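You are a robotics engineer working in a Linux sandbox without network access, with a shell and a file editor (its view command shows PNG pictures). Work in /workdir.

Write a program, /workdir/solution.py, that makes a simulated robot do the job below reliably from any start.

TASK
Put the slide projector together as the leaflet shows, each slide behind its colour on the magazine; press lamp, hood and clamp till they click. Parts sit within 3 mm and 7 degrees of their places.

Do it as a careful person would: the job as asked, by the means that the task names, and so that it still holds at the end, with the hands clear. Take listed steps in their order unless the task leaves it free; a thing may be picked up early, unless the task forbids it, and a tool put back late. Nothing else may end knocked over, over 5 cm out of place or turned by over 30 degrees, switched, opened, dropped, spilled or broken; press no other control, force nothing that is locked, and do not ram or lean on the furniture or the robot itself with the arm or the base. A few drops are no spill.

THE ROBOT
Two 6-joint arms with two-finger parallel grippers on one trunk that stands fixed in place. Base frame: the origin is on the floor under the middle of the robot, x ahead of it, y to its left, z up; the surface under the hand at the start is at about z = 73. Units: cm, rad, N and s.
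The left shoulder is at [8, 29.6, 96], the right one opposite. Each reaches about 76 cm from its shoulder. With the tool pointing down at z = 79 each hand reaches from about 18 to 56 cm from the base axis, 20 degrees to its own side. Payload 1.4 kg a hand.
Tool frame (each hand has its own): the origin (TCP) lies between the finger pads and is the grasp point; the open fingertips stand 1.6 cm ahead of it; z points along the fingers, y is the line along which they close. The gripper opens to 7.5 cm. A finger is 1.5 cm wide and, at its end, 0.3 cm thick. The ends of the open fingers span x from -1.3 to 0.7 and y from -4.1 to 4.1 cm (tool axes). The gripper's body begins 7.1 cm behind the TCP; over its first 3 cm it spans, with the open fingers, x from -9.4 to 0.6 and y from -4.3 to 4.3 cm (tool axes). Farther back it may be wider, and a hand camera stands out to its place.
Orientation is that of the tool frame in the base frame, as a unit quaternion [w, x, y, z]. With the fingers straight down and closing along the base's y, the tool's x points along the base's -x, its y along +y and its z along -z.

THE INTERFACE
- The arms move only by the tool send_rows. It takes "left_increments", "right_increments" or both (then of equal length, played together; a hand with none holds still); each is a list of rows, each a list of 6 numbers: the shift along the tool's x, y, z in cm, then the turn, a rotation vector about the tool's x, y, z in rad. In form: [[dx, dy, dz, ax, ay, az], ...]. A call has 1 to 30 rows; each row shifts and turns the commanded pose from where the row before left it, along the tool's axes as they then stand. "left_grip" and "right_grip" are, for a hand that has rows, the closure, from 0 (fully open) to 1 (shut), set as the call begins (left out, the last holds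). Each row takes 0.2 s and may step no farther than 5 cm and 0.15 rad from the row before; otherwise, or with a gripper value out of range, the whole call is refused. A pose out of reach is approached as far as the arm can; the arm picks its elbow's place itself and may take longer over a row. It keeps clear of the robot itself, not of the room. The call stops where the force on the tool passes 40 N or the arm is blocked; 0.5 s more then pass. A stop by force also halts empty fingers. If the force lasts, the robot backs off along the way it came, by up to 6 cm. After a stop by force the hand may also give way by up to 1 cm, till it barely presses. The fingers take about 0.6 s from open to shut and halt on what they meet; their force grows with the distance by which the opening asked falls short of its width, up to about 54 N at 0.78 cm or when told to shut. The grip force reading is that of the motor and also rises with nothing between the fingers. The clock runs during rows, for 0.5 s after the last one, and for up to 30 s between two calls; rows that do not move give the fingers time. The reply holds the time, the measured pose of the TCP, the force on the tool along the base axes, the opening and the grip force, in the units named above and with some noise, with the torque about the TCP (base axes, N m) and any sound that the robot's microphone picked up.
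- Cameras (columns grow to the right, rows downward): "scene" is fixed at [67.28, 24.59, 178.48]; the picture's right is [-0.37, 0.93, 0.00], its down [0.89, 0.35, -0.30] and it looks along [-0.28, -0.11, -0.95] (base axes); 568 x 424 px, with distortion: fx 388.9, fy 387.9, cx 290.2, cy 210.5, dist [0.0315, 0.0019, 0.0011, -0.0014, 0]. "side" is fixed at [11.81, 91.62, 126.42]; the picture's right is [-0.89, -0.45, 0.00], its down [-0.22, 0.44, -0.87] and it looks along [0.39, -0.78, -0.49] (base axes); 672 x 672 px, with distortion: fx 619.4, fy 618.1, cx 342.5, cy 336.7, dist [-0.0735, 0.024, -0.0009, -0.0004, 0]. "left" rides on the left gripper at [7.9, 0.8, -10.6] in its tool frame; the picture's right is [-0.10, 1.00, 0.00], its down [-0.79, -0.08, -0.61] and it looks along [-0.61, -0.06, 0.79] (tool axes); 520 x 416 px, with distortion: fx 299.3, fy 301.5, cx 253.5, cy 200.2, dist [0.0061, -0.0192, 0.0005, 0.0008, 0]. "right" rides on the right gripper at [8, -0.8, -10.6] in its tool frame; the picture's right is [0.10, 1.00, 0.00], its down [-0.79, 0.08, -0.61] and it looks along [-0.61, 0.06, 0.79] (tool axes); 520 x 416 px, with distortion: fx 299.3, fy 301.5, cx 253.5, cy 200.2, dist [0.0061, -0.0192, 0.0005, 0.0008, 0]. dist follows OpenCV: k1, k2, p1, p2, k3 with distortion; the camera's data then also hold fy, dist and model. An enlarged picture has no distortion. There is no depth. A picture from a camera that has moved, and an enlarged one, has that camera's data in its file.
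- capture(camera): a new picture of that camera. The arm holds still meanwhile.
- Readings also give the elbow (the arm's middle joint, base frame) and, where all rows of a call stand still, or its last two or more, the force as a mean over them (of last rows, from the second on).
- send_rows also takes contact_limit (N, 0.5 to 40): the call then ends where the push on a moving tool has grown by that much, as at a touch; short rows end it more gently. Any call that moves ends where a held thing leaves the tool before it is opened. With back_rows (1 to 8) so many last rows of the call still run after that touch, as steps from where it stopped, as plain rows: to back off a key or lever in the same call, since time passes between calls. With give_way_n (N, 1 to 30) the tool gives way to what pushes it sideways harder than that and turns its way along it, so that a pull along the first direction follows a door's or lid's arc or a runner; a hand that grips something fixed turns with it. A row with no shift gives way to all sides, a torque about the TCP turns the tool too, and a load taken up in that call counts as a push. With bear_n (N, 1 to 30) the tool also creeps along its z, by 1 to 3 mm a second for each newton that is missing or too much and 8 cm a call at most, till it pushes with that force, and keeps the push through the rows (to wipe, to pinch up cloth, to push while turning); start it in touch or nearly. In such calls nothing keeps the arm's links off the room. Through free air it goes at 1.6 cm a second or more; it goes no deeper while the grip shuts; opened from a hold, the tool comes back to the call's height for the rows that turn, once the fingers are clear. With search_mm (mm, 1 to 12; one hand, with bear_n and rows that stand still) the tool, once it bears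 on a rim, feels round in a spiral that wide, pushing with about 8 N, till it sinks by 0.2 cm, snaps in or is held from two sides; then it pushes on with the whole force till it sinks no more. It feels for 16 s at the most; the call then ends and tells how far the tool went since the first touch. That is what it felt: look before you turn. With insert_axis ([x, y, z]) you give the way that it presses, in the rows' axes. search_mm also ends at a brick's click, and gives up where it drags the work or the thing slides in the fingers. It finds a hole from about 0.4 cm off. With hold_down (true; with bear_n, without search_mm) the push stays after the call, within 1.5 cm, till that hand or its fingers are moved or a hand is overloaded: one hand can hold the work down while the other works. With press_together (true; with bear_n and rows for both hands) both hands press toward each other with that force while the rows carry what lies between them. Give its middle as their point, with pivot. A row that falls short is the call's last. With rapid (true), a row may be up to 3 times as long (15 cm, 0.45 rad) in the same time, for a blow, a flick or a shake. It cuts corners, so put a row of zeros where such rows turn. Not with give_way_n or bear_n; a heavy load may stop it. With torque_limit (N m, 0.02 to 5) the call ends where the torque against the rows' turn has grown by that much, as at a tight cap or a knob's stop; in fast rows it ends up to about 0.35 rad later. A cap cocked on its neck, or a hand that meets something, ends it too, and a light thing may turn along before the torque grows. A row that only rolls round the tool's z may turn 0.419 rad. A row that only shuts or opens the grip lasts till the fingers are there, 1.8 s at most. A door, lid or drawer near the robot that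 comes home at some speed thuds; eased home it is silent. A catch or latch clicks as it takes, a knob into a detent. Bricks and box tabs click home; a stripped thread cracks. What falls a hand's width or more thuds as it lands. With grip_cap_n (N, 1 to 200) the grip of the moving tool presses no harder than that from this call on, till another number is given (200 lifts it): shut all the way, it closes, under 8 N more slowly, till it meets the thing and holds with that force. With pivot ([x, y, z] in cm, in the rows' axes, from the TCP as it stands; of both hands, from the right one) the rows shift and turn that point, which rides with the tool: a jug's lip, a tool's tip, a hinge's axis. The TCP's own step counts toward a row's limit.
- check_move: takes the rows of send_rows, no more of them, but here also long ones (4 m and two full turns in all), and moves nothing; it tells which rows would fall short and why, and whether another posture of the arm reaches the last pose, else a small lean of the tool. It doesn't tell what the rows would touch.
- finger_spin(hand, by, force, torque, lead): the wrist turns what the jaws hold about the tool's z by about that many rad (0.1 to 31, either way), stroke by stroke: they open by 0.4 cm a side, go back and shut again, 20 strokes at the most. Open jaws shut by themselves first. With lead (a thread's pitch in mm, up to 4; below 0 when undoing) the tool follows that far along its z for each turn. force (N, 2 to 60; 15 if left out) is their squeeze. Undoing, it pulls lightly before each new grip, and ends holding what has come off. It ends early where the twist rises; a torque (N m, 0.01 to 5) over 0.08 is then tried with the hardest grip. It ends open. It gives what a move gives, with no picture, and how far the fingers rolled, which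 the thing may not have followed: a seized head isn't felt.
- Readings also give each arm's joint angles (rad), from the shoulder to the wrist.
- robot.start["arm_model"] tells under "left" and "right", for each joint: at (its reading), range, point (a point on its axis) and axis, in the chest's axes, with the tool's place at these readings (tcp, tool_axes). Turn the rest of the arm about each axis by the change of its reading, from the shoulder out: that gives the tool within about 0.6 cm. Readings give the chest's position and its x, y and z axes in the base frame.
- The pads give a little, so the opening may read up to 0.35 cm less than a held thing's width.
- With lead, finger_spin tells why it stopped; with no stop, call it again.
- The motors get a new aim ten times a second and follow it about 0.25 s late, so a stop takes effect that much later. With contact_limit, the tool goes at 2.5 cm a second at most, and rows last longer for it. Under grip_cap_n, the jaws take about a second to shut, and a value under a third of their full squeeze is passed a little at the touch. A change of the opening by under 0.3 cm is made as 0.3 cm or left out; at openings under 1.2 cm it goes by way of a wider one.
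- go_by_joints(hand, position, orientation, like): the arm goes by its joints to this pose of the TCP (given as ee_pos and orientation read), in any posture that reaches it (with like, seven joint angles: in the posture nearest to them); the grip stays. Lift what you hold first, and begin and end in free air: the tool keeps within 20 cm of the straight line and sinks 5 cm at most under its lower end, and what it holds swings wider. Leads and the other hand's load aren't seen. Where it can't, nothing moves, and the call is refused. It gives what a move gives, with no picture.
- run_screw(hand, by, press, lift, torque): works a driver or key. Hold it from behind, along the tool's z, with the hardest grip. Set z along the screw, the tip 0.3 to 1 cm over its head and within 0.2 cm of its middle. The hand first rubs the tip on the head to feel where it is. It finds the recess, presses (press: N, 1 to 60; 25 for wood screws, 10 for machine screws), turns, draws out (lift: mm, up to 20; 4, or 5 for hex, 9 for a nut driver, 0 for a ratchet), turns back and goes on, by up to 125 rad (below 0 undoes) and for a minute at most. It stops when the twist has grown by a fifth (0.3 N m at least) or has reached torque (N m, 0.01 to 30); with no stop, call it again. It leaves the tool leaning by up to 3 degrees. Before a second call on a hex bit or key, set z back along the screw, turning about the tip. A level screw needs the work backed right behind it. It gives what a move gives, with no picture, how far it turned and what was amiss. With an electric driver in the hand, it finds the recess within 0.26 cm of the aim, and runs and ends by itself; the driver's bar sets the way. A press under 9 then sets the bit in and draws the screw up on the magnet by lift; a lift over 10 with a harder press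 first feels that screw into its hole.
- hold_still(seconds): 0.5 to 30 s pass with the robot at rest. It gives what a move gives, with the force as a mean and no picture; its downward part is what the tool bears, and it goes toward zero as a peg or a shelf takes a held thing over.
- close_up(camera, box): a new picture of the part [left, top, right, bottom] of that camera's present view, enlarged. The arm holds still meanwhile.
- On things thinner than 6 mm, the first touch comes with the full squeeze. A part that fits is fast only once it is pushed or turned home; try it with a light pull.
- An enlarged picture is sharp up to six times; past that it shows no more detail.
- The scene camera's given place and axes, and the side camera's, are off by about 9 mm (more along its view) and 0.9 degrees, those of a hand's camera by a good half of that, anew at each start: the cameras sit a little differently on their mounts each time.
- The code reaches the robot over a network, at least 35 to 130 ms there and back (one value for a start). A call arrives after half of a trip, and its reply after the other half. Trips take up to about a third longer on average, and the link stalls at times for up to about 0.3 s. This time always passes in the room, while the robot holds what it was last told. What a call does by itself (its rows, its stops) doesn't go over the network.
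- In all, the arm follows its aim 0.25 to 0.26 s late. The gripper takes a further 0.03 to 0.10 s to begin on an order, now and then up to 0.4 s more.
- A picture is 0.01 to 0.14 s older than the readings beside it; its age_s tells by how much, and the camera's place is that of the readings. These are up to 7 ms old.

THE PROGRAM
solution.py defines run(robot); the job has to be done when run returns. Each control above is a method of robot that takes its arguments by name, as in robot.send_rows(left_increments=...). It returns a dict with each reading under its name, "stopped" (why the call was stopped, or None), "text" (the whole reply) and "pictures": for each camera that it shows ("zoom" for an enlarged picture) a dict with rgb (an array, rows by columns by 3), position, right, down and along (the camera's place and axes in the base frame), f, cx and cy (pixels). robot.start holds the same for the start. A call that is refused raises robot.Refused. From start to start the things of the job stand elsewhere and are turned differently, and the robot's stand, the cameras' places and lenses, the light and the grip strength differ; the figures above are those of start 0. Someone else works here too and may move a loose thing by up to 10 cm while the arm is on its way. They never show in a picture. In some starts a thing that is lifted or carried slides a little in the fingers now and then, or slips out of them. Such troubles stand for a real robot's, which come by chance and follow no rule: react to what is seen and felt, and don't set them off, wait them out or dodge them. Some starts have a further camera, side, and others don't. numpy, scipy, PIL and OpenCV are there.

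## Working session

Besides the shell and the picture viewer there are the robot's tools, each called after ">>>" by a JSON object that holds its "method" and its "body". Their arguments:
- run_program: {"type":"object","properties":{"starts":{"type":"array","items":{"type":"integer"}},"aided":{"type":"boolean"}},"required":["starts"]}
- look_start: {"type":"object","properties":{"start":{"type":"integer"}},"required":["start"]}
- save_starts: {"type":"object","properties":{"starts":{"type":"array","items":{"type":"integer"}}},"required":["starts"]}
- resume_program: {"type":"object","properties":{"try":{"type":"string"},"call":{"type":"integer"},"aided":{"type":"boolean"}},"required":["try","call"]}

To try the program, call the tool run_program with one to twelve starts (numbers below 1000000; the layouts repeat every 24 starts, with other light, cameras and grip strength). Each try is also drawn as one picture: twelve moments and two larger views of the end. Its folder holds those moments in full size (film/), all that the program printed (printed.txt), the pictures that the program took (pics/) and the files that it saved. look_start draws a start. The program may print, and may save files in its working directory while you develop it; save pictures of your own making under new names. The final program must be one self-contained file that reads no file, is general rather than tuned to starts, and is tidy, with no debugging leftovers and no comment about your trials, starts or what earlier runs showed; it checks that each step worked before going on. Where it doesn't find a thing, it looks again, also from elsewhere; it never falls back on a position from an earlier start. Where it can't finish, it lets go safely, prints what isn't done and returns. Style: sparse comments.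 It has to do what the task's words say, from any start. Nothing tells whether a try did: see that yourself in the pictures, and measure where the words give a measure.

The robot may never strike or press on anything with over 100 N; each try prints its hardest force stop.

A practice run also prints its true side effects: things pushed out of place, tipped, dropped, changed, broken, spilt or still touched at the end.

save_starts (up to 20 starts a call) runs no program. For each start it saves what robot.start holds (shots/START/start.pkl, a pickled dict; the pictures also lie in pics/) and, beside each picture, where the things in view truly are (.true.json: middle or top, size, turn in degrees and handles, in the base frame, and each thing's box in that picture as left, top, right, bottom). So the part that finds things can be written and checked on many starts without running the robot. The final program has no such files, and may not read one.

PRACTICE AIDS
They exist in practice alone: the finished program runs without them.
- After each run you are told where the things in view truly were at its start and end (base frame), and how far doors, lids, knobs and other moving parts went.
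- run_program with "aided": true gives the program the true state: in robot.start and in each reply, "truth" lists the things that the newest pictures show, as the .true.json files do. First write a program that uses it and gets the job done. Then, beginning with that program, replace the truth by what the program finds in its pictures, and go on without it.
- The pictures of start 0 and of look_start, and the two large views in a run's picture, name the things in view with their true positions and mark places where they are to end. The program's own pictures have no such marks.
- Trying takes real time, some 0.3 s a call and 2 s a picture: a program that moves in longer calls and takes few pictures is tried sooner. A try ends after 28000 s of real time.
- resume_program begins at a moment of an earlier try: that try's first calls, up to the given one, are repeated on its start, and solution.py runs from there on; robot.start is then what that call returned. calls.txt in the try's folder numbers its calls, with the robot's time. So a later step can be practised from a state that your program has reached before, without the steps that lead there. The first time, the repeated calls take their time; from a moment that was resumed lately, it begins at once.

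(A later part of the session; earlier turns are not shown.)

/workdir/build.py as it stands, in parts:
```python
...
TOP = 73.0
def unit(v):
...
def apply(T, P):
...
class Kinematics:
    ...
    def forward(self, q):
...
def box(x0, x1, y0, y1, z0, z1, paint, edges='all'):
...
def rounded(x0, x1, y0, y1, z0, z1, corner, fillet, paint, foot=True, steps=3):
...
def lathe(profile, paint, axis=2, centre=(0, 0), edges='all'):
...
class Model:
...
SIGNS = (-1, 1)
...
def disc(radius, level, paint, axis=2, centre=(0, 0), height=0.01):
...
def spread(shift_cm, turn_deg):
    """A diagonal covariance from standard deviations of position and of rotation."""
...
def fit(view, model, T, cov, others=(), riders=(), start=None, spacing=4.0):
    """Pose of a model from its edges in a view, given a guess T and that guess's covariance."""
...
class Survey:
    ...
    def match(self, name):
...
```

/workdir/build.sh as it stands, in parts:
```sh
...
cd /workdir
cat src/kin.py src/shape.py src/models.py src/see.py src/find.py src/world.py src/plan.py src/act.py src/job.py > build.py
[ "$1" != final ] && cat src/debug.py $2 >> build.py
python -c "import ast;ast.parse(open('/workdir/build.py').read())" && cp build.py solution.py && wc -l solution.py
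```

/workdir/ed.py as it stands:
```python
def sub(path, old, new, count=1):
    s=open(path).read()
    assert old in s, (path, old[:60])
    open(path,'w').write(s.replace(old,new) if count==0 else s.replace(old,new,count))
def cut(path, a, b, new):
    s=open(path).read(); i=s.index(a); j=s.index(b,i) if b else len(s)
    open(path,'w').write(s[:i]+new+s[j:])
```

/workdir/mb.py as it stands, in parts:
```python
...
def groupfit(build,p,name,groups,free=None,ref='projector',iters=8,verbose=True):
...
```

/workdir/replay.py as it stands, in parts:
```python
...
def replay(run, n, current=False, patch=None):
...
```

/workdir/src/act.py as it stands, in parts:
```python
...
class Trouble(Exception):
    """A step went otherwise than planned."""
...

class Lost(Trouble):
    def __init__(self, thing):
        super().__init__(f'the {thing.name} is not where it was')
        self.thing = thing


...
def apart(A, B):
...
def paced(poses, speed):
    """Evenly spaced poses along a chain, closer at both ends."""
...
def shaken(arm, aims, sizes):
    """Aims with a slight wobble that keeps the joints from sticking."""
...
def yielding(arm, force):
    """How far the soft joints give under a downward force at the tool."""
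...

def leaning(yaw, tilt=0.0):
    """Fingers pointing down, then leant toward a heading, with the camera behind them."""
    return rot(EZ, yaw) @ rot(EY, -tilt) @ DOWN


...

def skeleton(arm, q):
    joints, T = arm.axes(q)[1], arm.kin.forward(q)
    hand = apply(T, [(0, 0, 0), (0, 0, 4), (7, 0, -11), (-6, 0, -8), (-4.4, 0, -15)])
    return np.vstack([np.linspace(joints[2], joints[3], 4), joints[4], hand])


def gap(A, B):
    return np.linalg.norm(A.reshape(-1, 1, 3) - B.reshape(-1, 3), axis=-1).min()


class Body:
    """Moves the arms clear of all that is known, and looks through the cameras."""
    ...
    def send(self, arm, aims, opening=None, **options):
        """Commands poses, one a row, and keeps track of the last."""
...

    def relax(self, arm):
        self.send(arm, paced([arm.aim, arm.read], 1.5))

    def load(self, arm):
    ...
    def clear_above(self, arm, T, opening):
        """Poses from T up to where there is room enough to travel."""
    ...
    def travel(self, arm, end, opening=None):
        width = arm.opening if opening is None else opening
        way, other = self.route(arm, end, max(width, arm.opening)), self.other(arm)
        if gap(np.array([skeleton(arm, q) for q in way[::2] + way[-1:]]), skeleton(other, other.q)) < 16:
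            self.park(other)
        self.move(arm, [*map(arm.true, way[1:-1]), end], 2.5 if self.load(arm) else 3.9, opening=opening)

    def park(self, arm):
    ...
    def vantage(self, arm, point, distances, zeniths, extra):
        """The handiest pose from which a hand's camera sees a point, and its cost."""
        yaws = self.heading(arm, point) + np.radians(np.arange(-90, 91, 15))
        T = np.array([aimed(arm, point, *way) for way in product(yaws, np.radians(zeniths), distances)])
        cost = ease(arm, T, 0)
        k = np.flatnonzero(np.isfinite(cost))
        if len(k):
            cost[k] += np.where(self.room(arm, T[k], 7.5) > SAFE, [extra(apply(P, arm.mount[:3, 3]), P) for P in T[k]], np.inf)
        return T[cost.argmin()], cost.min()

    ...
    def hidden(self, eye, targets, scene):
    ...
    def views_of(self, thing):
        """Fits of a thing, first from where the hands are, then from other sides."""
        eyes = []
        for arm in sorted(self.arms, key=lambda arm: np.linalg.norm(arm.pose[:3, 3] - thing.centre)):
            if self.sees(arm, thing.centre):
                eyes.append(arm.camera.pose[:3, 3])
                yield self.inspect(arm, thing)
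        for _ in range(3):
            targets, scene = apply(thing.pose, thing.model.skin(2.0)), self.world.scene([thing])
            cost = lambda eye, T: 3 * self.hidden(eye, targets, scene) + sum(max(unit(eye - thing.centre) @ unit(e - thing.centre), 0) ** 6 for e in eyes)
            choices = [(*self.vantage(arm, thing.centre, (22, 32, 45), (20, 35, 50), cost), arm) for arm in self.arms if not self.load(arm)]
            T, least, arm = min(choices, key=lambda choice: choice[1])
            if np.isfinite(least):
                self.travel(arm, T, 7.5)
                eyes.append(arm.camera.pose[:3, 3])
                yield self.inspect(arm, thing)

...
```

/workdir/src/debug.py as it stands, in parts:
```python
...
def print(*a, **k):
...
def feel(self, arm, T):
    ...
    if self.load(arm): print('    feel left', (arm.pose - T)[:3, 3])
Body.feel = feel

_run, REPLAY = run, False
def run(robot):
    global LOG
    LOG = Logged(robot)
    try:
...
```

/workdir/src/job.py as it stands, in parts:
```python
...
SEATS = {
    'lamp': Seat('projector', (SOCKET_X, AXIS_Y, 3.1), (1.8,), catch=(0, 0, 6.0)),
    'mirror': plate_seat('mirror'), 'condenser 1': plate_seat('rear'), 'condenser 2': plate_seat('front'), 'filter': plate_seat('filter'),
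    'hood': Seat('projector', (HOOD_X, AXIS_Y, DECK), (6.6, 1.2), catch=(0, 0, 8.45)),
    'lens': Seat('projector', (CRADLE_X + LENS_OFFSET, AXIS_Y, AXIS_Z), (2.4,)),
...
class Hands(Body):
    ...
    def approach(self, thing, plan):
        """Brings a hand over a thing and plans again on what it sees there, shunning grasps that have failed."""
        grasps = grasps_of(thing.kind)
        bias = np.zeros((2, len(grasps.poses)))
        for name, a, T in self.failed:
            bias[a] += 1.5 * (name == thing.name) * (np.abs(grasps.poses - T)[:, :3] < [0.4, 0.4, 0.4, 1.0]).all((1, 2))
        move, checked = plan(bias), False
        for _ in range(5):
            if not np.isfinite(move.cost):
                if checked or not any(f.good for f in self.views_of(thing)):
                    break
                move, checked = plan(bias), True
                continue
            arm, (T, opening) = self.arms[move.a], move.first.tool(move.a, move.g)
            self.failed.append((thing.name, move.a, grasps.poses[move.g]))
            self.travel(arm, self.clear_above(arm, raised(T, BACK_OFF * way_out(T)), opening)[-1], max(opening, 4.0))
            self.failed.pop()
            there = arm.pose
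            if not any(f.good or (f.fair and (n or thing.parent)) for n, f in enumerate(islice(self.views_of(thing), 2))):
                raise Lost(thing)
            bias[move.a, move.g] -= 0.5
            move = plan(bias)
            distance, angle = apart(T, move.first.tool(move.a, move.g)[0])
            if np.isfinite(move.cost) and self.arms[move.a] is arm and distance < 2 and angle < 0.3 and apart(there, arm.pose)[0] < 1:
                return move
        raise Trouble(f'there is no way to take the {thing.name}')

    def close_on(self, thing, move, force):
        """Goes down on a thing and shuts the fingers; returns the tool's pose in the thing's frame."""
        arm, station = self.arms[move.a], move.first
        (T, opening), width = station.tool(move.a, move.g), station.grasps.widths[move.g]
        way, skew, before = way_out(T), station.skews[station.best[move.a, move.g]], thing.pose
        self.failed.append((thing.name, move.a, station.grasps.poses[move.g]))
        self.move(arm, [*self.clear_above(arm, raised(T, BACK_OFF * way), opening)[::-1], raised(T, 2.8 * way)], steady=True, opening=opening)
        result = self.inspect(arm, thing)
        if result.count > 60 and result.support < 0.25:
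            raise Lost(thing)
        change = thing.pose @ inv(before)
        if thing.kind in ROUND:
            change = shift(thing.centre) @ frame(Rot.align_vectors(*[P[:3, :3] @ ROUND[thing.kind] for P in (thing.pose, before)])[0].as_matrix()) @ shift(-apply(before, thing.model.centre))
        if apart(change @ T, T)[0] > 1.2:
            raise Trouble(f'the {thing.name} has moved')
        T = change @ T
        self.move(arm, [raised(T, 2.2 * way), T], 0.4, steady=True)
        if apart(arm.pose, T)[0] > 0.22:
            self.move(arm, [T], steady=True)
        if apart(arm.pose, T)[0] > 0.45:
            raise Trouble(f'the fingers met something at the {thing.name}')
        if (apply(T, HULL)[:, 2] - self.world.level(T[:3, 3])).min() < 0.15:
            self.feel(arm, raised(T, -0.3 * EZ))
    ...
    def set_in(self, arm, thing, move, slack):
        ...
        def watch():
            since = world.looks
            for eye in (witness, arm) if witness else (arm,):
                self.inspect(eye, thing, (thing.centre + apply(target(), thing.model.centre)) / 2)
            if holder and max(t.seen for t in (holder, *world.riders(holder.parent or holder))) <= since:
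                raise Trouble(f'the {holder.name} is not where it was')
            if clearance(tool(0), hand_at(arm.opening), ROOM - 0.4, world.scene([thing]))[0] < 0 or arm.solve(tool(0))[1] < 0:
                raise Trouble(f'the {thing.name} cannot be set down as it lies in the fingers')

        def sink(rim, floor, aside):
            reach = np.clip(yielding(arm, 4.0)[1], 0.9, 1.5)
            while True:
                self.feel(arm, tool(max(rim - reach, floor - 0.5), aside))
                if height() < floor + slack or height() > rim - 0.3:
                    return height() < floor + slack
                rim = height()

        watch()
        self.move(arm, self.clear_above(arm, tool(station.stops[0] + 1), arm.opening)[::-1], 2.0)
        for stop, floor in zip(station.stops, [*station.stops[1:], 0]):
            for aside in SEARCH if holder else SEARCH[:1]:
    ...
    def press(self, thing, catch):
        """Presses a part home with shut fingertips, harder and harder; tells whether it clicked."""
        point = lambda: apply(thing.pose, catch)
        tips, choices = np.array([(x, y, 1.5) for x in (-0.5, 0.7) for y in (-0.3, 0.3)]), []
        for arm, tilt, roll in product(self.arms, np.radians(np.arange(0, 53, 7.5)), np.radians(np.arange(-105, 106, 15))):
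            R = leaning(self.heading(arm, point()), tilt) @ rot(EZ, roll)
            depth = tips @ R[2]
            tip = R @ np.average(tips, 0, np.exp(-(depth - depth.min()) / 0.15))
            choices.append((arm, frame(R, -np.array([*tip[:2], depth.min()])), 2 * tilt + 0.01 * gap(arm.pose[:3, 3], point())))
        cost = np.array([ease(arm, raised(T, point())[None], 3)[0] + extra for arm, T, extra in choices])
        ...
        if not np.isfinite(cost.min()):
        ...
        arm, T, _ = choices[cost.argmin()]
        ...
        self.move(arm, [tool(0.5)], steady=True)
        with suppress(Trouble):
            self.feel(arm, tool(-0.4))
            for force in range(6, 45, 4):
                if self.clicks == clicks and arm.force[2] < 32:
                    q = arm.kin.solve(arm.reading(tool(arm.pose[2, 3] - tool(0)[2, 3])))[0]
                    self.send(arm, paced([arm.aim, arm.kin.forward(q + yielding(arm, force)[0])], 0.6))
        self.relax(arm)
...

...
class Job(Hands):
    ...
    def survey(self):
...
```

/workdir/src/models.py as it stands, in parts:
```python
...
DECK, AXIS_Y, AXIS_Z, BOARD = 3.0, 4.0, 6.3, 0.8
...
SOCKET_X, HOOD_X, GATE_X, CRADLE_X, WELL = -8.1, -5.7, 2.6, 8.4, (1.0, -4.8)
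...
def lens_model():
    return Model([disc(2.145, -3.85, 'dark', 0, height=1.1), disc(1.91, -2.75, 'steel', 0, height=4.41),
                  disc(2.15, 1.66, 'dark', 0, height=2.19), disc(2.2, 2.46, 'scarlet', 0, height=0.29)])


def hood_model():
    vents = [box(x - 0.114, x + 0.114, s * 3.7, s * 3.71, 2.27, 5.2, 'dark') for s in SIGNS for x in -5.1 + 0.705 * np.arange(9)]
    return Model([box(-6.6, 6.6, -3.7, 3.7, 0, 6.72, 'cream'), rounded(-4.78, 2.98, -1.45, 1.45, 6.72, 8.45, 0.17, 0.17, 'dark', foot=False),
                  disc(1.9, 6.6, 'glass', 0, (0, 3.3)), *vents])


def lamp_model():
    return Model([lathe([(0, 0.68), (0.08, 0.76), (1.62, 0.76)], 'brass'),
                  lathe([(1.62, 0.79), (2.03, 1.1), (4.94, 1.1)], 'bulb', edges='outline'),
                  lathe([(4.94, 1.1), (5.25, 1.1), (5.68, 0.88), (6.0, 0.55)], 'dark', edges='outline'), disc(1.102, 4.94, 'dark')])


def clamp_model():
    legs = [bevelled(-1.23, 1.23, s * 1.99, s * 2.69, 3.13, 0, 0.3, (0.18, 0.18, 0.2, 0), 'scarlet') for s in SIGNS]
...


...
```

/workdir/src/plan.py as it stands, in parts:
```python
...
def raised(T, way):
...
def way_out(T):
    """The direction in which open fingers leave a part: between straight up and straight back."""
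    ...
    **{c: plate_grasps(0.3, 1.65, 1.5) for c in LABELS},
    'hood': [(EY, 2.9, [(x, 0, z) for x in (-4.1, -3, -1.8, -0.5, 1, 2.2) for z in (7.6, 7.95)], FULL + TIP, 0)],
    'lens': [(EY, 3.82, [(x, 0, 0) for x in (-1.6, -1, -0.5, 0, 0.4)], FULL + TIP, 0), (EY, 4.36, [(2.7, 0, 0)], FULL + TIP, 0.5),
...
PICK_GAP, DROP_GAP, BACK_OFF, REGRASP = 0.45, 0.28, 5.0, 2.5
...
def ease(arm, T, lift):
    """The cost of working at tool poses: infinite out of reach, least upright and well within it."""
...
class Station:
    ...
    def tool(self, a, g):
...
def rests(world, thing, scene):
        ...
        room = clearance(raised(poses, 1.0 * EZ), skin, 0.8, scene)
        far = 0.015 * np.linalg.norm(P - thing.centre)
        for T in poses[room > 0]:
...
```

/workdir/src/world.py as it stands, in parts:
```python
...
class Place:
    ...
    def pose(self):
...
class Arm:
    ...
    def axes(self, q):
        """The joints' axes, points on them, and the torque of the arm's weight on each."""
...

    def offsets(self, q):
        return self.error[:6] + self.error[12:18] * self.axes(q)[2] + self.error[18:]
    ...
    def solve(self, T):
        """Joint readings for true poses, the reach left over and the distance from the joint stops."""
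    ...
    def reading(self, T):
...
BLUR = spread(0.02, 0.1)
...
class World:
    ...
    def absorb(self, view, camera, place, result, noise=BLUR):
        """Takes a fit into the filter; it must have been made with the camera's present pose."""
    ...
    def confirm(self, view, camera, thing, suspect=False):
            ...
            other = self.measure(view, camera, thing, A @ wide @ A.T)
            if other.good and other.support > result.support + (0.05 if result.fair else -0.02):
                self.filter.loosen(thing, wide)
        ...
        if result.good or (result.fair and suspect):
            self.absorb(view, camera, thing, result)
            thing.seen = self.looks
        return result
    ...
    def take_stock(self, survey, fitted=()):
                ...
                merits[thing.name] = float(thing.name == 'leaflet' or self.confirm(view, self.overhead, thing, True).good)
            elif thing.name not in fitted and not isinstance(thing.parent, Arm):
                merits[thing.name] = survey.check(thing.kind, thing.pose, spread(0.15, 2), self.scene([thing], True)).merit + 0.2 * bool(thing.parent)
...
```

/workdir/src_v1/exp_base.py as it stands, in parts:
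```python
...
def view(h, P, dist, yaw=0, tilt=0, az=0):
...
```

```bash
cd /workdir && export OMP_NUM_THREADS=1 OPENBLAS_NUM_THREADS=1 && cat >> mb.py <<'E'
import re
def pairs(run,name):
    """consecutive views focused on the part during its own step"""
    out,cur,on=[],[],False
    for l in open(run+'/trace.txt'):
        if l.startswith(' == '): on=l.startswith(' == '+name+' ')
        m=re.match(r'    @(\d+) .*\*'+name[:9]+' ',l)
        if m and on and 'projector 0' in l: cur.append(int(m[1]))
        elif cur:
            if len(cur)>1: out.append((run,cur))
            cur=[]
    return out
E
cat > m_hood.py <<'E'
from mb import *
A,B='runs/019_start2','runs/019_start15'
def build(p):
    vents = [box(x - 0.114, x + 0.114, s * p['b'], s * (p['b']+.01), p['v0'], p['v1'], 'dark') for s in SIGNS for x in p['vx'] + p['vd'] * np.arange(9)]
    return Model([box(-p['a'], p['a'], -p['b'], p['b'], 0, p['h'], 'cream'), rounded(p['x0'], p['x1'], -p['w'], p['w'], p['h'], p['H'], 0.17, 0.17, 'dark', foot=False),
                  disc(p['r'], p['a'], 'glass', 0, (0, p['rz'])), *vents])
p=dict(a=6.6,b=3.7,h=6.8,x0=-4.78,x1=2.98,w=1.45,H=8.55,r=1.9,rz=3.3,v0=2.3,v1=5.25,vx=-5.1,vd=.705)
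gs=pairs(A,'hood')+pairs(B,'hood'); print([g[1] for g in gs])
p,G=groupfit(build,p,'hood',gs[:10])
def build(p):
    return Model([disc(p['r0'], p['x0'], 'dark', 0, height=p['x1']-p['x0']), disc(p['r1'], p['x1'], 'steel', 0, height=p['x2']-p['x1']),
                  disc(p['r2'], p['x2'], 'dark', 0, height=3.85-p['x2']), disc(p['r3'], p['x3'], 'scarlet', 0, height=p['x4']-p['x3'])])
p=dict(r0=2.145,x0=-3.85,x1=-2.75,r1=1.91,x2=1.66,r2=2.15,r3=2.2,x3=2.46,x4=2.75)
gs=pairs(A,'lens'); print([g[1] for g in gs])
p,G=groupfit(build,p,'lens',gs[:10])
E
python m_hood.py;  awk '/== hood/{f=1} f' runs/019_start15/trace.txt | sed -n 17,50p | cut -c1-200
```

```text
[[265, 266], [269, 270], [278, 279], [288, 289], [303, 304], [211, 212], [215, 216], [225, 226], [233, 234], [248, 249]]
[0.8  0.68 0.8  0.71 0.82 0.75 0.81 0.79 0.73 0.8  0.64 0.68 0.66 0.72 0.69 0.75 0.82 0.67 0.79 0.69]
a=6.592, b=3.681, h=6.762, x0=-4.713, x1=2.848, w=1.443, H=8.511, r=1.884, rz=3.255, v0=2.298?, v1=5.311?, vx=-5.128, vd=0.701
  at [-6.748  3.47  11.696] up [0.006 0.022 1.   ]
  at [-5.804  3.695  9.197] up [0.002 0.01  1.   ]
  at [-5.776  3.939  4.121] up [-0.002 -0.     1.   ]
  at [-5.697  3.968  3.255] up [0.005 0.001 1.   ]
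  at [-5.742  3.989  3.104] up [-0.    -0.006  1.   ]
  at [-6.338  3.844 11.566] up [0.012 0.016 1.   ]
  at [-6.053  3.831  9.17 ] up [0.011 0.007 1.   ]
  at [-5.809  4.016  4.201] up [-0.     0.005  1.   ]
  at [-5.791  3.995  3.183] up [ 0.001 -0.     1.   ]
  at [-5.774  3.914  3.091] up [0.003 0.006 1.   ]
[[317, 318], [321, 322], [330, 331]]
[0.68 0.67 0.65 0.66 0.65 0.69]
r0=2.122, x0=-3.737?, x1=-2.611, r1=1.907, x2=1.864, r2=2.186, r3=2.216, x3=2.589, x4=2.920
  at [ 9.16   3.83  11.994] up [-0.016  0.009  1.   ]
  at [8.932 3.829 8.261] up [-0.013  0.01   1.   ]
  at [8.868 4.043 6.289] up [-0.005  0.011  1.   ]
  set_in (call 209)
    #210 t=423.1 l n=29 [48.62, 17.04, 93.44] F[4.1, 0.0, -0.9] op=2.94/29.0 
  post_witness (call 210)
    @211 r   projector 0.52/591/c0 d=0.01,0.0;   optics tr 0.64/129/c0 d=0.02,0.0;  *hood 0.63/709/c1 d=0.15,0.2
    @212 l   projector 0.68/195/c1 d=0.12,0.2;   slide tra 0.61/55/c2 d=0.15,0.2;  *hood 0.67/296/c0 d=0.00,0.1
    #213 t=424.8 l n=2 [48.47, 16.8, 91.87] F[2.0, -0.2, -1.6] op=2.94/29.3 
    #214 t=428.5 l n=15 [48.53, 16.62, 90.97] F[-0.3, -0.1, -2.4] op=2.94/29.2 
    @215 r   projector 0.53/638/c0 d=0.01,0.0;   optics tr 0.62/124/c0 d=0.01,0.0;  *hood 0.64/710/c1 d=0.06,0.1
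    @216 l   projector 0.67/192/c0 d=0.00,0.0;   slide tra 0.54/66/c5 d=0.15,0.3;  *hood 0.69/295/c0 d=0.00,0.0
    #217 t=432.6 l n=14 [48.62, 16.55, 91.13] F[-1.0, 0.6, -1.4] op=2.94/29.0 
    #218 t=435.9 l n=14 [48.55, 16.6, 91.11] F[0.6, 0.3, -1.4] op=2.94/29.1 
    #219 t=439.4 l n=14 [48.73, 16.52, 91.17] F[0.1, -0.4, -1.6] op=2.94/29.6 
    #220 t=442.8 l n=14 [48.66, 16.47, 89.39] F[-0.4, 0.0, -0.3] op=2.94/29.2 
    feel left [ 0.01  0.06 -0.09]
    #221 t=446.0 l n=13 [48.67, 16.45, 88.15] F[0.6, 0.0, -1.1] op=2.94/29.5 
    feel left [0.03 0.05 0.11]
    #222 t=448.8 l n=11 [48.71, 16.49, 86.88] F[-2.3, -0.9, -1.1] op=2.94/29.5 
    feel left [0.07 0.1  0.07]
    #223 t=451.8 l n=12 [48.54, 16.39, 85.56] F[0.7, -1.0, -1.1] op=2.94/29.1 
    feel left [-0.09  0.01  0.02]
    #224 t=455.2 l n=14 [48.71, 16.38, 85.95] F[-0.8, 0.7, -1.5] op=2.94/29.5 
    @225 r   projector 0.51/576/c0 d=0.02,0.0;   optics tr 0.65/122/c0 d=0.01,0.0;  *hood 0.67/625/c1 d=0.08,0.2
    @226 l   projector 0.67/200/c1 d=0.07,0.1;   slide tra? 0.41/85/c2 d=0.00,0.0;   magazine 0.61/57/c0 d=0.03,0.1;  *hood 0.73/296/c0 d=0.00,0.0
    #227 t=459.4 l n=14 [48.68, 16.31, 85.88] F[2.1, 0.7, -1.4] op=2.94/29.7 
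    #228 t=462.8 l n=14 [48.66, 16.37, 84.95] F[1.9, 0.4, 2.5] op=2.94/29.4 
    feel left [0.03 0.06 0.73]
  open_and_leave (call 228)
    #229 t=463.6 l n=1 [48.63, 16.36, 84.94] F[-0.9, -0.4, -1.1] op=2.94/29.3 
    #230 t=464.8 l n=2 [48.66, 16.35, 84.98] F[0.1, 0.1, -0.4] op=3.56/0.0 
    #231 t=468.4 l n=15 [48.86, 16.57, 87.11] F[-0.6, -0.1, -0.4] op=3.56/0.1 
    #232 t=469.8 l n=4 [48.85, 17.6, 89.83] F[-0.3, -0.3, -0.7] op=3.56/0.0 
    @233 l   projector 0.73/218/c0 d=0.10,0.1;   slide tra 0.54/134/c4 d=0.04,0.2;   magazine 0.47/140/c1 d=0.04,0.1;   lens 0.71/50/c0 d=0.02,0.1;  *hood 0.82/248/c1 d=0.22,0.3
    @234 r   projector 0.52/605/c1 d=0.04,0.0;   optics tr 0.68/141/c0 d=0.02,0.0;  *hood 0.65/594/c0 d=0.03,0.1
  in_seat True [0.04 0.21 0.29] [-5.74  4.03  3.21]
```

```bash
cd /workdir && export OMP_NUM_THREADS=1 OPENBLAS_NUM_THREADS=1 && python - <<'E'
from ed import *
m='src/models.py'
cut(m,'def lamp_model','def clamp_model','''def lamp_model():
    return Model([lathe([(0, 0.63), (0.15, 0.8), (1.69, 0.8)], 'brass'),
                  lathe([(1.69, 0.82), (2.08, 1.1), (5.02, 1.1)], 'bulb', edges='outline'),
                  lathe([(5.02, 1.09), (5.34, 1.09), (5.66, 0.92), (6.0, 0.66)], 'dark', edges='outline'), disc(1.092, 5.02, 'dark')])


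''')
cut(m,'def hood_model','def lamp_model','''def hood_model():
    vents = [box(x - 0.114, x + 0.114, s * 3.69, s * 3.7, 2.32, 5.33, 'dark') for s in SIGNS for x in -5.12 + 0.702 * np.arange(9)]
    return Model([box(-6.6, 6.6, -3.69, 3.69, 0, 6.8, 'cream'), rounded(-4.72, 2.86, -1.45, 1.45, 6.8, 8.56, 0.17, 0.17, 'dark', foot=False),
                  disc(1.89, 6.6, 'glass', 0, (0, 3.3)), *vents])


''')
sub(m,"disc(2.15, 1.66, 'dark', 0, height=2.19), disc(2.2, 2.46, 'scarlet', 0, height=0.29)","disc(2.17, 1.7, 'dark', 0, height=2.15), disc(2.21, 2.46, 'scarlet', 0, height=0.31)")
j='src/job.py'
sub(j,"(SOCKET_X, AXIS_Y, 3.1), (1.8,), catch","(SOCKET_X, AXIS_Y, DECK), (1.9,), catch")
sub(j,"catch=(0, 0, 8.45)","catch=(0, 0, 8.56)")
cut(j,"        move, checked = plan(bias), False","    def close_on",'''        move = plan(bias)
        for _ in range(3):
            arm = self.arms[move.a] if np.isfinite(move.cost) else None
            if arm:
                bias[move.a, move.g] -= 0.5
                self.hover(thing, move)
            if not any(f.good or (f.fair and (n or thing.parent)) for n, f in enumerate(islice(self.views_of(thing), 2))):
                raise Lost(thing)
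            move = plan(bias)
            if np.isfinite(move.cost) and self.arms[move.a] is arm:
                return move
            if not np.isfinite(move.cost) and not arm:
                break
        raise Trouble(f'there is no way to take the {thing.name}')

    def hover(self, thing, move):
        """Brings a hand to the top of its way down to a grasp; returns that way."""
        arm, (T, opening) = self.arms[move.a], move.first.tool(move.a, move.g)
        way = self.clear_above(arm, raised(T, BACK_OFF * way_out(T)), opening)[::-1]
        self.failed.append((thing.name, move.a, move.first.grasps.poses[move.g]))
        distance, angle = apart(arm.pose, way[0])
        if distance > 2 or angle > 0.15:
            self.travel(arm, way[0], max(opening, 4.0))
        self.failed.pop()
        return way

''')
sub(j,'''        self.failed.append((thing.name, move.a, station.grasps.poses[move.g]))
        self.move(arm, [*self.clear_above(arm, raised(T, BACK_OFF * way), opening)[::-1], raised(T, 2.8 * way)], steady=True, opening=opening)''',
'''        down = self.hover(thing, move)
        self.failed.append((thing.name, move.a, station.grasps.poses[move.g]))
        self.move(arm, [*down, raised(T, 2.8 * way)], steady=True, opening=opening)''')
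sub(j,"raise Trouble(f'the {thing.name} has moved')","raise Shifted(f'the {thing.name} has moved')")
sub(j,"raise Trouble(f'the {thing.name} cannot be set down as it lies in the fingers')","raise Shifted(f'the {thing.name} has slid in the fingers')")
sub(j,"for eye in (witness, arm) if witness else (arm,):","for eye in (arm, witness) if witness else (arm,):")
cut(j,"        def sink(rim, floor, aside):","        watch()\n        self.move",'''        def sink(rim, floor, aside):
            step = np.clip(yielding(arm, 4.0)[1], 0.9, 1.5)
            while True:
                self.feel(arm, tool(max(rim - step, floor - 0.5), aside))
                if floor + slack < height() > rim - step + 0.4:
                    self.bear(arm, tool(height(), aside), 5.0)
                if height() < floor + slack or height() > rim - 0.25:
                    return height() < floor + slack
                rim = height()

''')
sub(j,'''                    q = arm.kin.solve(arm.reading(tool(arm.pose[2, 3] - tool(0)[2, 3])))[0]
                    self.send(arm, paced([arm.aim, arm.kin.forward(q + yielding(arm, force)[0])], 0.6))''',
'''                    self.send(arm, paced([arm.aim, pushing(arm, tool(arm.pose[2, 3] - tool(0)[2, 3]), force)], 0.6))''')
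sub(j,"        else:\n            with suppress(Trouble):\n                self.survey()","        elif not isinstance(trouble, Shifted):\n            with suppress(Trouble):\n                self.survey()")
a='src/act.py'
sub(a,'class Lost(Trouble):','''class Shifted(Trouble):
    """A part has been seen elsewhere than the plan took it to be."""


class Lost(Trouble):''')
sub(a,'def leaning(','''def pushing(arm, T, force):
    """The aim that makes a tool held up at a pose push straight down."""
    return arm.kin.forward(arm.kin.solve(arm.reading(T))[0] + yielding(arm, force)[0])


def leaning(''')
sub(a,'''    def relax(self''','''    def bear(self, arm, T, force):
        """Pushes straight down, wobbling, so that a bevel can draw a part in."""
        aims = paced([arm.aim, pushing(arm, T, force)], 0.3)
        self.send(arm, shaken(arm, aims + aims[-1:] * 8, [1.3] * (len(aims) + 6) + [0.8, 0]))

    def relax(self''')
sub(a,"cost = lambda eye, T: 3 * self.hidden(eye, targets, scene) + sum(max(unit(eye - thing.centre) @ unit(e - thing.centre), 0) ** 6 for e in eyes)\n            choices = [(*self.vantage(arm, thing.centre, (22, 32, 45), (20, 35, 50), cost), arm) for arm in self.arms if not self.load(arm)]",
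"cost = lambda eye, T: 3 * self.hidden(eye, targets, scene) + sum(max(unit(eye - thing.centre) @ unit(e - thing.centre), 0) ** 6 for e in eyes)\n            choices = [(*self.vantage(arm, thing.centre, (22, 32, 45), (20, 35, 50), cost), arm) for arm in self.arms if not self.load(arm)]")
sub(a,"        cost = ease(arm, T, 0)\n","        cost = ease(arm, T, 0) + 0.01 * np.linalg.norm(T[:, :3, 3] - arm.pose[:3, 3], axis=1)\n")
w='src/world.py'
sub(w,"other.support > result.support + (0.05 if result.fair else -0.02)","other.support > result.support + (0.1 if result.good else 0.05 if result.fair else -0.02)")
sub(w,'''            self.absorb(view, camera, thing, result)
            thing.seen''','''            ray = 0.015 * (thing.centre - view.eye) / thing.model.radius
            self.absorb(view, camera, thing, result, BLUR + np.pad(np.outer(ray, ray), (0, 3)) + spread(0, 1.5 / thing.model.radius))
            thing.seen''')
sub(w,"            elif thing.name not in fitted and not isinstance(thing.parent, Arm):","            elif thing.name not in fitted and not any(arm.hides(view.eye, thing) for arm in self.arms):")
sub(w,'''    def offsets(self, q):''','''    def skeleton(self, q):
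        joints, T = self.axes(q)[1], self.kin.forward(q)
        hand = apply(T, [(0, 0, 0), (0, 0, 4), (7, 0, -11), (-6, 0, -8), (-4.4, 0, -15)])
        return np.vstack([np.linspace(joints[2], joints[3], 4), joints[4], hand])

    def hides(self, eye, thing):
        return thing.parent is self or np.linalg.norm(np.cross(self.skeleton(self.q) - eye, unit(thing.centre - eye)), axis=1).min() < 7

    def offsets(self, q):''')
cut(a,'def skeleton(arm, q):','def gap(','')
import re
for f in (a,j):
    s=open(f).read(); s=re.sub(r'(?<![.\w])skeleton\((\w+), ',r'\1.skeleton(',s); open(f,'w').write(s)
sub('src/plan.py',"far = 0.015 * np.linalg.norm(P - thing.centre)","far = 0.015 * np.linalg.norm(P - thing.centre) + 1.0 * (P[2] > TOP + BOARD + 1)")
sub('src/plan.py',"for z in (7.6, 7.95)]","for z in (7.7, 8.05)]")
sub('src/debug.py',"Body.feel = feel","""Body.feel = feel
_bear = Body.bear
def bear(self, arm, T, force):
    _bear(self, arm, T, force)
    print('    bear', (arm.pose - T)[:3, 3])
Body.bear = bear""")
E
grep -n "skeleton" src/*.py | cut -c1-170; ./build.sh
```

```text
src/act.py:205:        if gap(np.array([arm.skeleton(q) for q in way[::2] + way[-1:]]), other.skeleton(other.q)) < 16:
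src/job.py:36:        busy = np.array([worker.skeleton(q) for q in [worker.q, *worker.solve(np.array(poses))[0]]])
src/job.py:42:            if gap(arm.skeleton(arm.solve(T)[0]), busy) < 19:
src/world.py:125:    def skeleton(self, q):
src/world.py:131:        return thing.parent is self or np.linalg.norm(np.cross(self.skeleton(self.q) - eye, unit(thing.centre - eye)), axis=1).min() < 7
2421 solution.py
```

>>> {"method": "run_program", "body": {"starts": [15,2,0,3]}}

```text
start 15: the program ran to its end; ended at 1226 s after 587 calls; force stops 0; side effects: none; picture: runs/020_start15/film.png
truly, at the start (base frame, cm): slide projector middle [44.5, 6.0, 77.8], turned -90.0 degrees; lamp mirror middle [34.0, 40.2, 76.3], turned -88.0 degrees; condenser middle [47.5, 34.8, 76.3], turned -9.0 degrees; heat filter middle [34.6, 25.2, 76.3], turned -88.0 degrees; condenser middle [42.4, 39.4, 76.3], turned -147.0 degrees; projection lens middle [53.5, -11.8, 75.7], turned -37.0 degrees; slide magazine middle [44.0, -23.3, 75.1], turned -90.0 degrees; green slide middle [34.0, -23.0, 76.3], turned -90.0 degrees; red slide middle [34.0, -14.0, 76.3], turned -90.0 degrees; white slide middle [34.0, -32.0, 76.3], turned -90.0 degrees; blue slide middle [34.0, -26.0, 76.3], turned -90.0 degrees; yellow slide middle [34.0, -20.0, 76.3], turned -90.0 degrees; purple slide middle [34.0, -29.0, 76.3], turned -90.0 degrees; orange slide middle [34.0, -17.0, 76.3], turned -90.0 degrees; projector lamp middle [40.8, 25.7, 74.9], turned 81.0 degrees; lamp hood middle [62.2, 36.2, 77.9], turned 41.0 degrees
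truly, at the end (base frame, cm): slide projector middle [44.5, 6.0, 77.8], turned -90.0 degrees; lamp mirror middle [48.5, 17.0, 79.3], turned -90.0 degrees; condenser middle [48.5, 11.0, 79.3], turned -90.0 degrees; heat filter middle [48.5, 8.8, 79.3], turned -90.0 degrees; condenser middle [48.5, 6.6, 79.3], turned -90.0 degrees; projection lens middle [48.6, -3.0, 79.3], turned -90.0 degrees; slide magazine middle [39.7, 4.2, 77.3], turned -89.0 degrees; green slide middle [39.7, 9.5, 78.9], turned -88.0 degrees; red slide middle [39.7, 8.1, 78.9], turned -89.0 degrees; white slide middle [39.7, 6.5, 78.9], turned -89.0 degrees; blue slide middle [39.7, 5.0, 78.9], turned -88.0 degrees; yellow slide middle [39.7, 3.5, 78.9], turned -89.0 degrees; purple slide middle [39.7, 2.0, 78.9], turned -89.0 degrees; orange slide middle [39.8, 0.5, 78.9], turned -89.0 degrees; projector lamp middle [48.5, 14.1, 79.0], turned 98.0 degrees; lamp hood middle [48.5, 11.8, 80.3], turned -90.0 degrees
the magazine is not where it was
found magazine[ 42.9 -25.7  75.3] missing []
The projector is put together.
cpu 93 calls 587

start 2: the program ran to its end; ended at 2016 s after 886 calls; force stops 0; side effects: none; picture: runs/020_start2/film.png
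truly, at the start (base frame, cm): slide projector middle [46.5, -2.1, 77.8], turned -92.0 degrees; lamp mirror middle [33.0, 31.9, 76.3], turned -89.0 degrees; condenser middle [44.6, 26.5, 76.3], turned 40.0 degrees; heat filter middle [33.4, 16.9, 76.3], turned -89.0 degrees; condenser middle [39.4, 22.8, 76.3], turned -172.0 degrees; projection lens middle [53.8, -29.6, 76.3], turned -94.0 degrees; slide magazine middle [43.5, -33.1, 75.1], turned -94.0 degrees; green slide middle [33.6, -32.0, 76.3], turned -94.0 degrees; red slide middle [34.3, -23.0, 76.3], turned -94.0 degrees; white slide middle [32.9, -41.0, 76.3], turned -94.0 degrees; blue slide middle [33.4, -35.0, 76.3], turned -94.0 degrees; yellow slide middle [33.8, -29.0, 76.3], turned -94.0 degrees; purple slide middle [33.1, -38.0, 76.3], turned -94.0 degrees; orange slide middle [34.1, -26.0, 76.3], turned -94.0 degrees; projector lamp middle [30.0, 4.7, 74.1], turned -95.0 degrees; lamp hood middle [57.6, 25.6, 78.1], turned 0.0 degrees
truly, at the end (base frame, cm): slide projector middle [46.5, -2.1, 77.8], turned -92.0 degrees; lamp mirror middle [51.0, 8.7, 79.3], turned -92.0 degrees; condenser middle [50.6, -1.7, 79.3], turned 87.0 degrees; heat filter middle [50.6, 0.5, 79.3], turned -92.0 degrees; condenser middle [50.8, 2.7, 79.3], turned -92.0 degrees; projection lens middle [50.1, -11.1, 79.3], turned -92.0 degrees; slide magazine middle [41.7, -3.7, 77.3], turned -93.0 degrees; green slide middle [41.9, 1.6, 78.9], turned -93.0 degrees; red slide middle [41.9, 0.1, 78.9], turned -93.0 degrees; white slide middle [47.5, -32.6, 74.5], turned 81.0 degrees; blue slide middle [35.8, -27.5, 77.4], turned -99.0 degrees; yellow slide middle [36.8, -21.6, 78.3], turned -99.0 degrees; purple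 slide middle [35.3, -37.1, 73.2], turned -52.0 degrees; orange slide middle [37.2, -18.7, 78.8], turned -99.0 degrees; projector lamp middle [50.9, 5.8, 79.0], turned 9.0 degrees; lamp hood middle [50.8, 3.5, 80.3], turned -92.0 degrees
the condenser 2 is not where it was
found condenser 2[43.8 26.9 76.3] missing []
the red is not where it was
found slide tray[ 46.9 -25.7  74.7] orange[ 37.4 -18.2  76.4] yellow[ 36.2 -22.4  76.3] blue[ 36.1 -27.1  76.4] purple[ 35.4 -36.5  73.2] white[ 29.  -39.4  73.3] red[ 37.  -16.3  76.3] missing []
the red is not where it was
found orange[ 36.6 -19.5  76.3] red[ 37.1 -16.3  76.3] missing []
the white has slid in the fingers
the white has slid in the fingers
the white could not be fitted
Not done: orange, yellow, blue, purple, white
cpu 163 calls 886

start 0: the program ran to its end; ended at 845 s after 408 calls; force stops 0; side effects: none; picture: runs/020_start0/film.png
truly, at the start (base frame, cm): slide projector middle [50.6, 14.5, 77.8], turned -94.0 degrees; lamp mirror middle [39.3, 53.4, 76.3], turned -93.0 degrees; condenser middle [49.9, 51.7, 76.3], turned 49.0 degrees; heat filter middle [38.6, 38.4, 76.3], turned -93.0 degrees; condenser middle [44.2, 51.8, 76.3], turned 1.0 degrees; projection lens middle [57.4, -8.5, 76.3], turned -91.0 degrees; slide magazine middle [47.4, -12.6, 75.1], turned -91.0 degrees; green slide middle [37.4, -12.2, 76.3], turned -91.0 degrees; red slide middle [37.5, -3.2, 76.3], turned -91.0 degrees; white slide middle [37.3, -21.2, 76.3], turned -91.0 degrees; blue slide middle [37.4, -15.2, 76.3], turned -91.0 degrees; yellow slide middle [37.5, -9.2, 76.3], turned -91.0 degrees; purple slide middle [37.4, -18.2, 76.3], turned -91.0 degrees; orange slide middle [37.5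, -6.2, 76.3], turned -91.0 degrees; projector lamp middle [61.5, 29.6, 74.1], turned 106.0 degrees; lamp hood middle [58.4, 47.9, 78.1], turned -93.0 degrees
truly, at the end (base frame, cm): slide projector middle [41.0, 15.8, 77.8], turned -106.0 degrees; lamp mirror middle [47.9, 25.2, 79.3], turned -106.0 degrees; condenser middle [46.2, 19.4, 79.3], turned 73.0 degrees; heat filter middle [45.6, 17.3, 79.3], turned -106.0 degrees; condenser middle [45.0, 15.2, 79.3], turned 74.0 degrees; projection lens middle [42.4, 6.1, 79.3], turned -106.0 degrees; slide magazine middle [35.9, 15.4, 77.3], turned -106.0 degrees; green slide middle [37.4, -12.3, 76.3], turned -91.0 degrees; red slide middle [37.5, -3.3, 76.3], turned -91.0 degrees; white slide middle [37.3, -21.3, 76.3], turned -91.0 degrees; blue slide middle [37.4, -15.3, 76.3], turned -91.0 degrees; yellow slide middle [37.4, -9.3, 76.3], turned -91.0 degrees; purple slide middle [37.3, -18.3, 76.3], turned -91.0 degrees; orange slide middle [37.5, -6.3, 76.3], turned -91.0 degrees; projector lamp middle [47.1, 22.4, 79.0], turned -57.0 degrees; lamp hood middle [46.4, 20.2, 80.3], turned -106.0 degrees
the left arm was held up
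found missing []
the left arm was held up
Not done: red, orange, yellow, green, blue, purple, white
cpu 67 calls 408

start 3: the program ran to its end; ended at 1653 s after 788 calls; force stops 0; side effects: none; picture: runs/020_start3/film.png
truly, at the start (base frame, cm): slide projector middle [49.5, 11.0, 77.8], turned -90.0 degrees; lamp mirror middle [37.1, 47.4, 76.3], turned -87.0 degrees; condenser middle [42.5, 48.4, 76.3], turned 23.0 degrees; heat filter middle [37.9, 32.4, 76.3], turned -87.0 degrees; condenser middle [39.0, 39.0, 76.3], turned -171.0 degrees; projection lens middle [59.1, -5.0, 75.2], turned -179.0 degrees; slide magazine middle [49.2, -18.1, 75.1], turned -88.0 degrees; green slide middle [39.2, -18.1, 76.3], turned -88.0 degrees; red slide middle [38.9, -9.1, 76.3], turned -88.0 degrees; white slide middle [39.5, -27.1, 76.3], turned -88.0 degrees; blue slide middle [39.3, -21.1, 76.3], turned -88.0 degrees; yellow slide middle [39.1, -15.1, 76.3], turned -88.0 degrees; purple slide middle [39.4, -24.1, 76.3], turned -88.0 degrees; orange slide middle [39.0, -12.1, 76.3], turned -88.0 degrees; projector lamp middle [47.3, 30.3, 74.9], turned 3.0 degrees; lamp hood middle [58.8, 42.2, 78.1], turned 81.0 degrees
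truly, at the end (base frame, cm): slide projector middle [45.5, 11.2, 77.8], turned -88.0 degrees; lamp mirror middle [49.0, 22.4, 79.3], turned -88.0 degrees; condenser middle [49.3, 16.4, 79.3], turned 92.0 degrees; heat filter middle [49.4, 14.2, 79.3], turned -88.0 degrees; condenser middle [49.5, 12.0, 79.3], turned -88.0 degrees; projection lens middle [49.8, 2.4, 79.3], turned -88.0 degrees; slide magazine middle [40.8, 9.3, 77.3], turned -88.0 degrees; green slide middle [40.6, 14.7, 78.9], turned -88.0 degrees; red slide middle [40.7, 13.1, 78.9], turned -88.0 degrees; white slide middle [40.7, 11.6, 78.9], turned -88.0 degrees; blue slide middle [40.8, 10.1, 78.9], turned -88.0 degrees; yellow slide middle [40.9, 8.6, 78.9], turned -88.0 degrees; purple slide middle [40.9, 7.1, 78.9], turned -88.0 degrees; orange slide middle [41.0, 5.6, 78.9], turned -87.0 degrees; projector lamp middle [49.1, 19.5, 79.0], turned 122.0 degrees; lamp hood middle [49.2, 17.2, 80.3], turned -88.0 degrees
the lamp has slid in the fingers
no click lamp
no click lamp
the green has moved
the fingers did not close on the green
found missing []
the fingers did not close on the green
found missing []
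found missing []
The projector is put together.
cpu 116 calls 788
```

View /workdir/runs/020_start15/film.png

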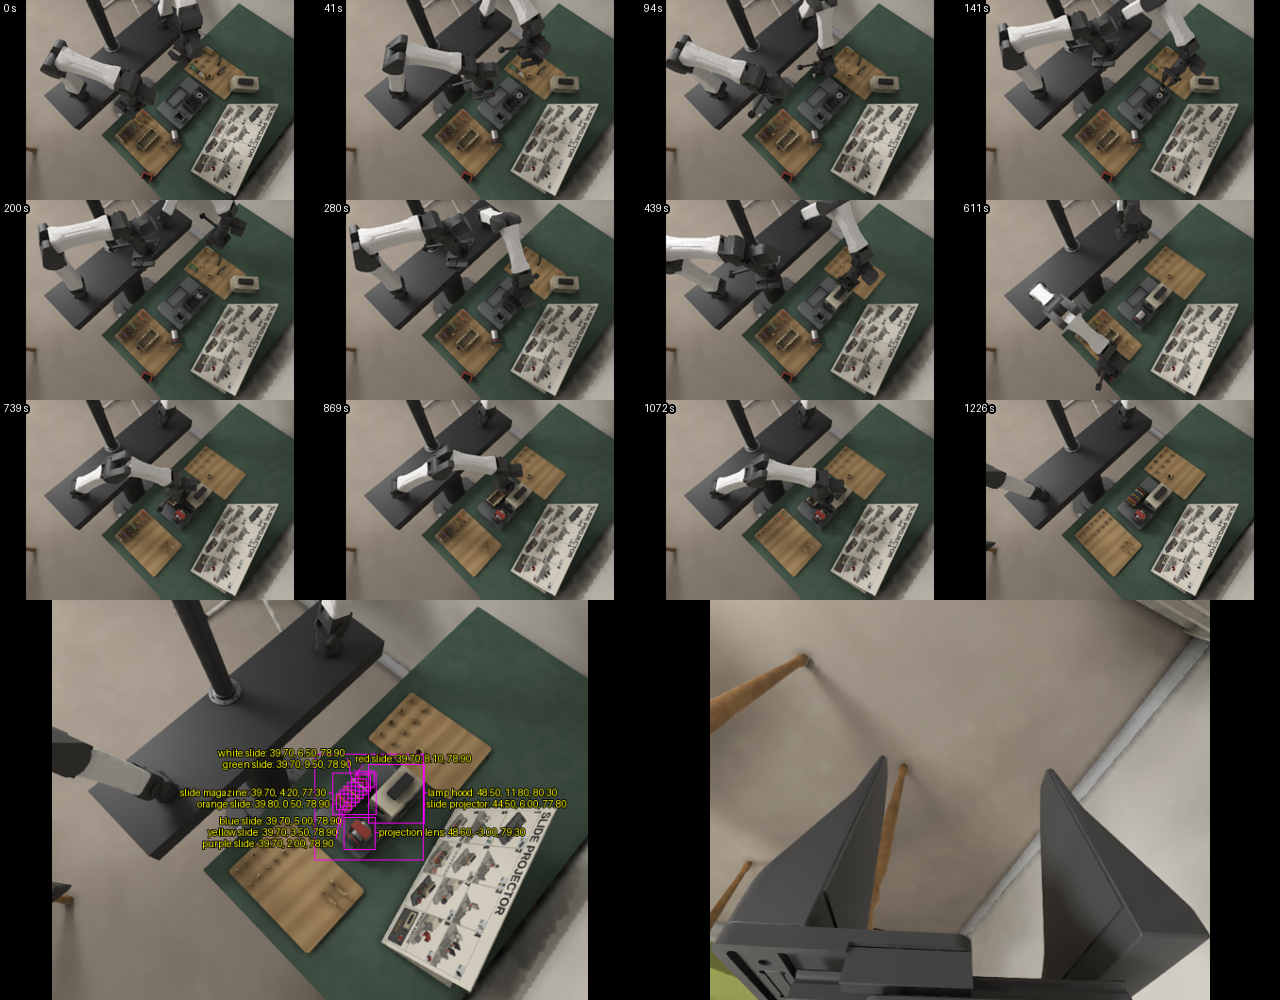

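```bash
cd /workdir
cat > tr.sh <<'E'
#!/bin/bash
# tr.sh RUN 'from-regex' lines [width] : detailed trace from a line on
awk "/$2/{f=1} f" runs/$1/trace.txt | head -$3 | cut -c1-${4:-200}
E
cat > brief.sh <<'E'
#!/bin/bash
# brief.sh RUN [from-regex]
awk "/${2:-.}/{f=1} f" runs/$1/trace.txt | grep -v '^    ' | grep -v '^  \(approach\|close_on\|set_in\|post_w\|open_and\|\*\|press\|in_seat False \[ *[0-9][0-9]\|stock\)' | awk '{k=$1 $2 $3; if (k!=p) print; p=k}' | cut -c1-170
E
chmod +x tr.sh brief.sh; ./brief.sh 020_start2 '== clamp' | head -60
```

```text
 == clamp (call 278, t=583.8)
  plan_pick R g=300 w=5.38 cost=1.07 skew=0 tilts 46>45  0.1s
  plan_place R g=0 w=5.17 cost=0.51 skew=0 tilts 0>45  0.1s
  in_seat True [0.06 0.11 1.05] [8.43 3.93 5.36]
  clicked True
  in_seat True [ 0.04 -0.03  0.94] [8.41 3.95 5.22]
 == magazine (call 325, t=681.0)
  plan_pick R g=355 w=5.67 cost=0.66 skew=0 tilts 15>15  0.1s
  plan_place R g=0 w=5.62 cost=0.56 skew=0 tilts 0>15  0.0s
  in_seat True [ 0.03 -0.04  0.19] [ 0.98 -4.78  2.97]
  labels
  labels ['green', 'red', 'white', 'blue', 'yellow', 'purple', 'orange']
 == green (call 354, t=740.6)
  plan_pick R g=218 w=0.30 cost=0.15 skew=0 tilts 7>7  0.2s
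  plan_place R g=0 w=0.38 cost=0.00 skew=0 tilts 0>7  0.1s
  in_seat True [ 0.13 -0.02  1.73] [-4.61 -0.06  2.85]
 == red (call 381, t=796.1)
  plan_pick R g=218 w=0.30 cost=0.26 skew=0 tilts 7>7  0.2s
the red is not where it was
found slide tray[ 46.9 -25.7  74.7] orange[ 37.4 -18.2  76.4] yellow[ 36.2 -22.4  76.3] blue[ 36.1 -27.1  76.4] purple[ 35.4 -36.5  73.2] white[ 29.  -39.4  73.3] red[ 37
  plan_pick R g=695 w=0.30 cost=0.76 skew=0 tilts 5>7  0.2s
the red is not where it was
found orange[ 36.6 -19.5  76.3] red[ 37.1 -16.3  76.3] missing []
  plan_pick R g=695 w=0.30 cost=0.76 skew=0 tilts 6>7  0.2s
  plan_place R g=0 w=0.27 cost=0.51 skew=0 tilts 0>10  0.1s
  in_seat True [ 0.06 -0.04  0.88] [-3.06 -0.01  2.84]
 == white (call 428, t=883.1)
  plan_pick R g=4093 w=5.00 cost=9.04 skew=0 tilts 41>46 via [ 35.3  -32.83  76.32] up [ 0.01  1.   -0.01] 1.2s
  plan_place R g=0 w=4.90 cost=5.72 skew=0 tilts 0>45 via [ 35.31 -32.83  76.32] up [ 0.01  1.   -0.01] 0.7s
the white has slid in the fingers
  plan_place R g=0 w=4.90 cost=11.66 skew=0 tilts 0>27 via [ 49.   -34.    73.96] up [-1.  0.  0.] 2.0s
  plan_pick R g=854 w=5.00 cost=3.49 skew=0 tilts 38>53  0.2s
  plan_pick R g=1909 w=5.00 cost=7.35 skew=0 tilts 48>46 via [ 35.82 -29.97  76.38] up [ 0.01 -0.01 -1.  ] 0.9s
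  plan_place R g=0 w=4.90 cost=4.49 skew=0 tilts 0>47 via [ 35.79 -29.97  76.38] up [ 0.01 -0.01 -1.  ] 0.9s
the white has slid in the fingers
  plan_place R g=0 w=4.90 cost=11.67 skew=0 tilts 0>33 via [ 51.   -34.    73.96] up [-1.  0.  0.] 2.2s
  plan_pick R g=1909 w=5.00 cost=7.23 skew=0 tilts 45>46 via [ 35.68 -30.02  76.36] up [ 0.01 -0.01 -1.  ] 1.0s
  plan_pick R g=1643 w=5.00 cost=4.28 skew=0 tilts 30>53  0.2s
the fingers met something at the white
found missing []
  plan_pick R g=2028 w=5.00 cost=7.19 skew=0 tilts 37>46 via [ 35.68 -30.05  76.36] up [0.01 0.   1.  ] 0.9s
  plan_pick R g=1643 w=5.00 cost=5.30 skew=0 tilts 28>53  0.8s
the fingers met something at the white
found missing []
  plan_pick R g=1643 w=5.00 cost=6.82 skew=0 tilts 28>53  0.7s
the fingers met something at the white
found missing []
  plan_pick R g=2028 w=5.00 cost=7.15 skew=0 tilts 36>46 via [ 35.71 -30.1   76.36] up [0.01 0.   1.  ] 0.9s
  plan_place R g=0 w=4.90 cost=4.47 skew=0 tilts 0>46 via [ 35.72 -30.1   76.36] up [0.01 0.   1.  ] 0.9s
the white has slid in the fingers
  plan_place R g=0 w=4.90 cost=0.91 skew=0 tilts 0>25 via [ 45.   -28.    73.96] up [-1.  0.  0.] 2.7s
  plan_pick R g=1162 w=5.00 cost=6.84 skew=0 tilts 39>53 via [ 36.21 -29.94  76.37] up [0.01 0.   1.  ] 0.9s
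  plan_pick R g=2028 w=5.00 cost=7.34 skew=0 tilts 48>46 via [ 36.21 -29.94  76.37] up [0.01 0.   1.  ] 0.9s
  plan_place R g=0 w=4.90 cost=4.40 skew=0 tilts 0>43 via [ 36.2  -29.95  76.37] up [0.01 0.   1.  ] 0.9s
the white has slid in the fingers
  plan_place R g=0 w=4.90 cost=0.68 skew=0 tilts 0>34 via [ 43.   -32.    73.96] up [-1.  0.  0.] 3.2s
  plan_pick R g=854 w=5.00 cost=3.48 skew=0 tilts 37>53  0.2s
  plan_pick R g=2122 w=5.00 cost=7.41 skew=0 tilts 36>53 via [ 36.02 -29.97  76.36] up [0.02 0.   1.  ] 1.0s
  plan_place R g=0 w=4.90 cost=4.62 skew=0 tilts 0>52 via [ 36.02 -29.96  76.36] up [0.02 0.   1.  ] 0.9s
the white has slid in the fingers
```

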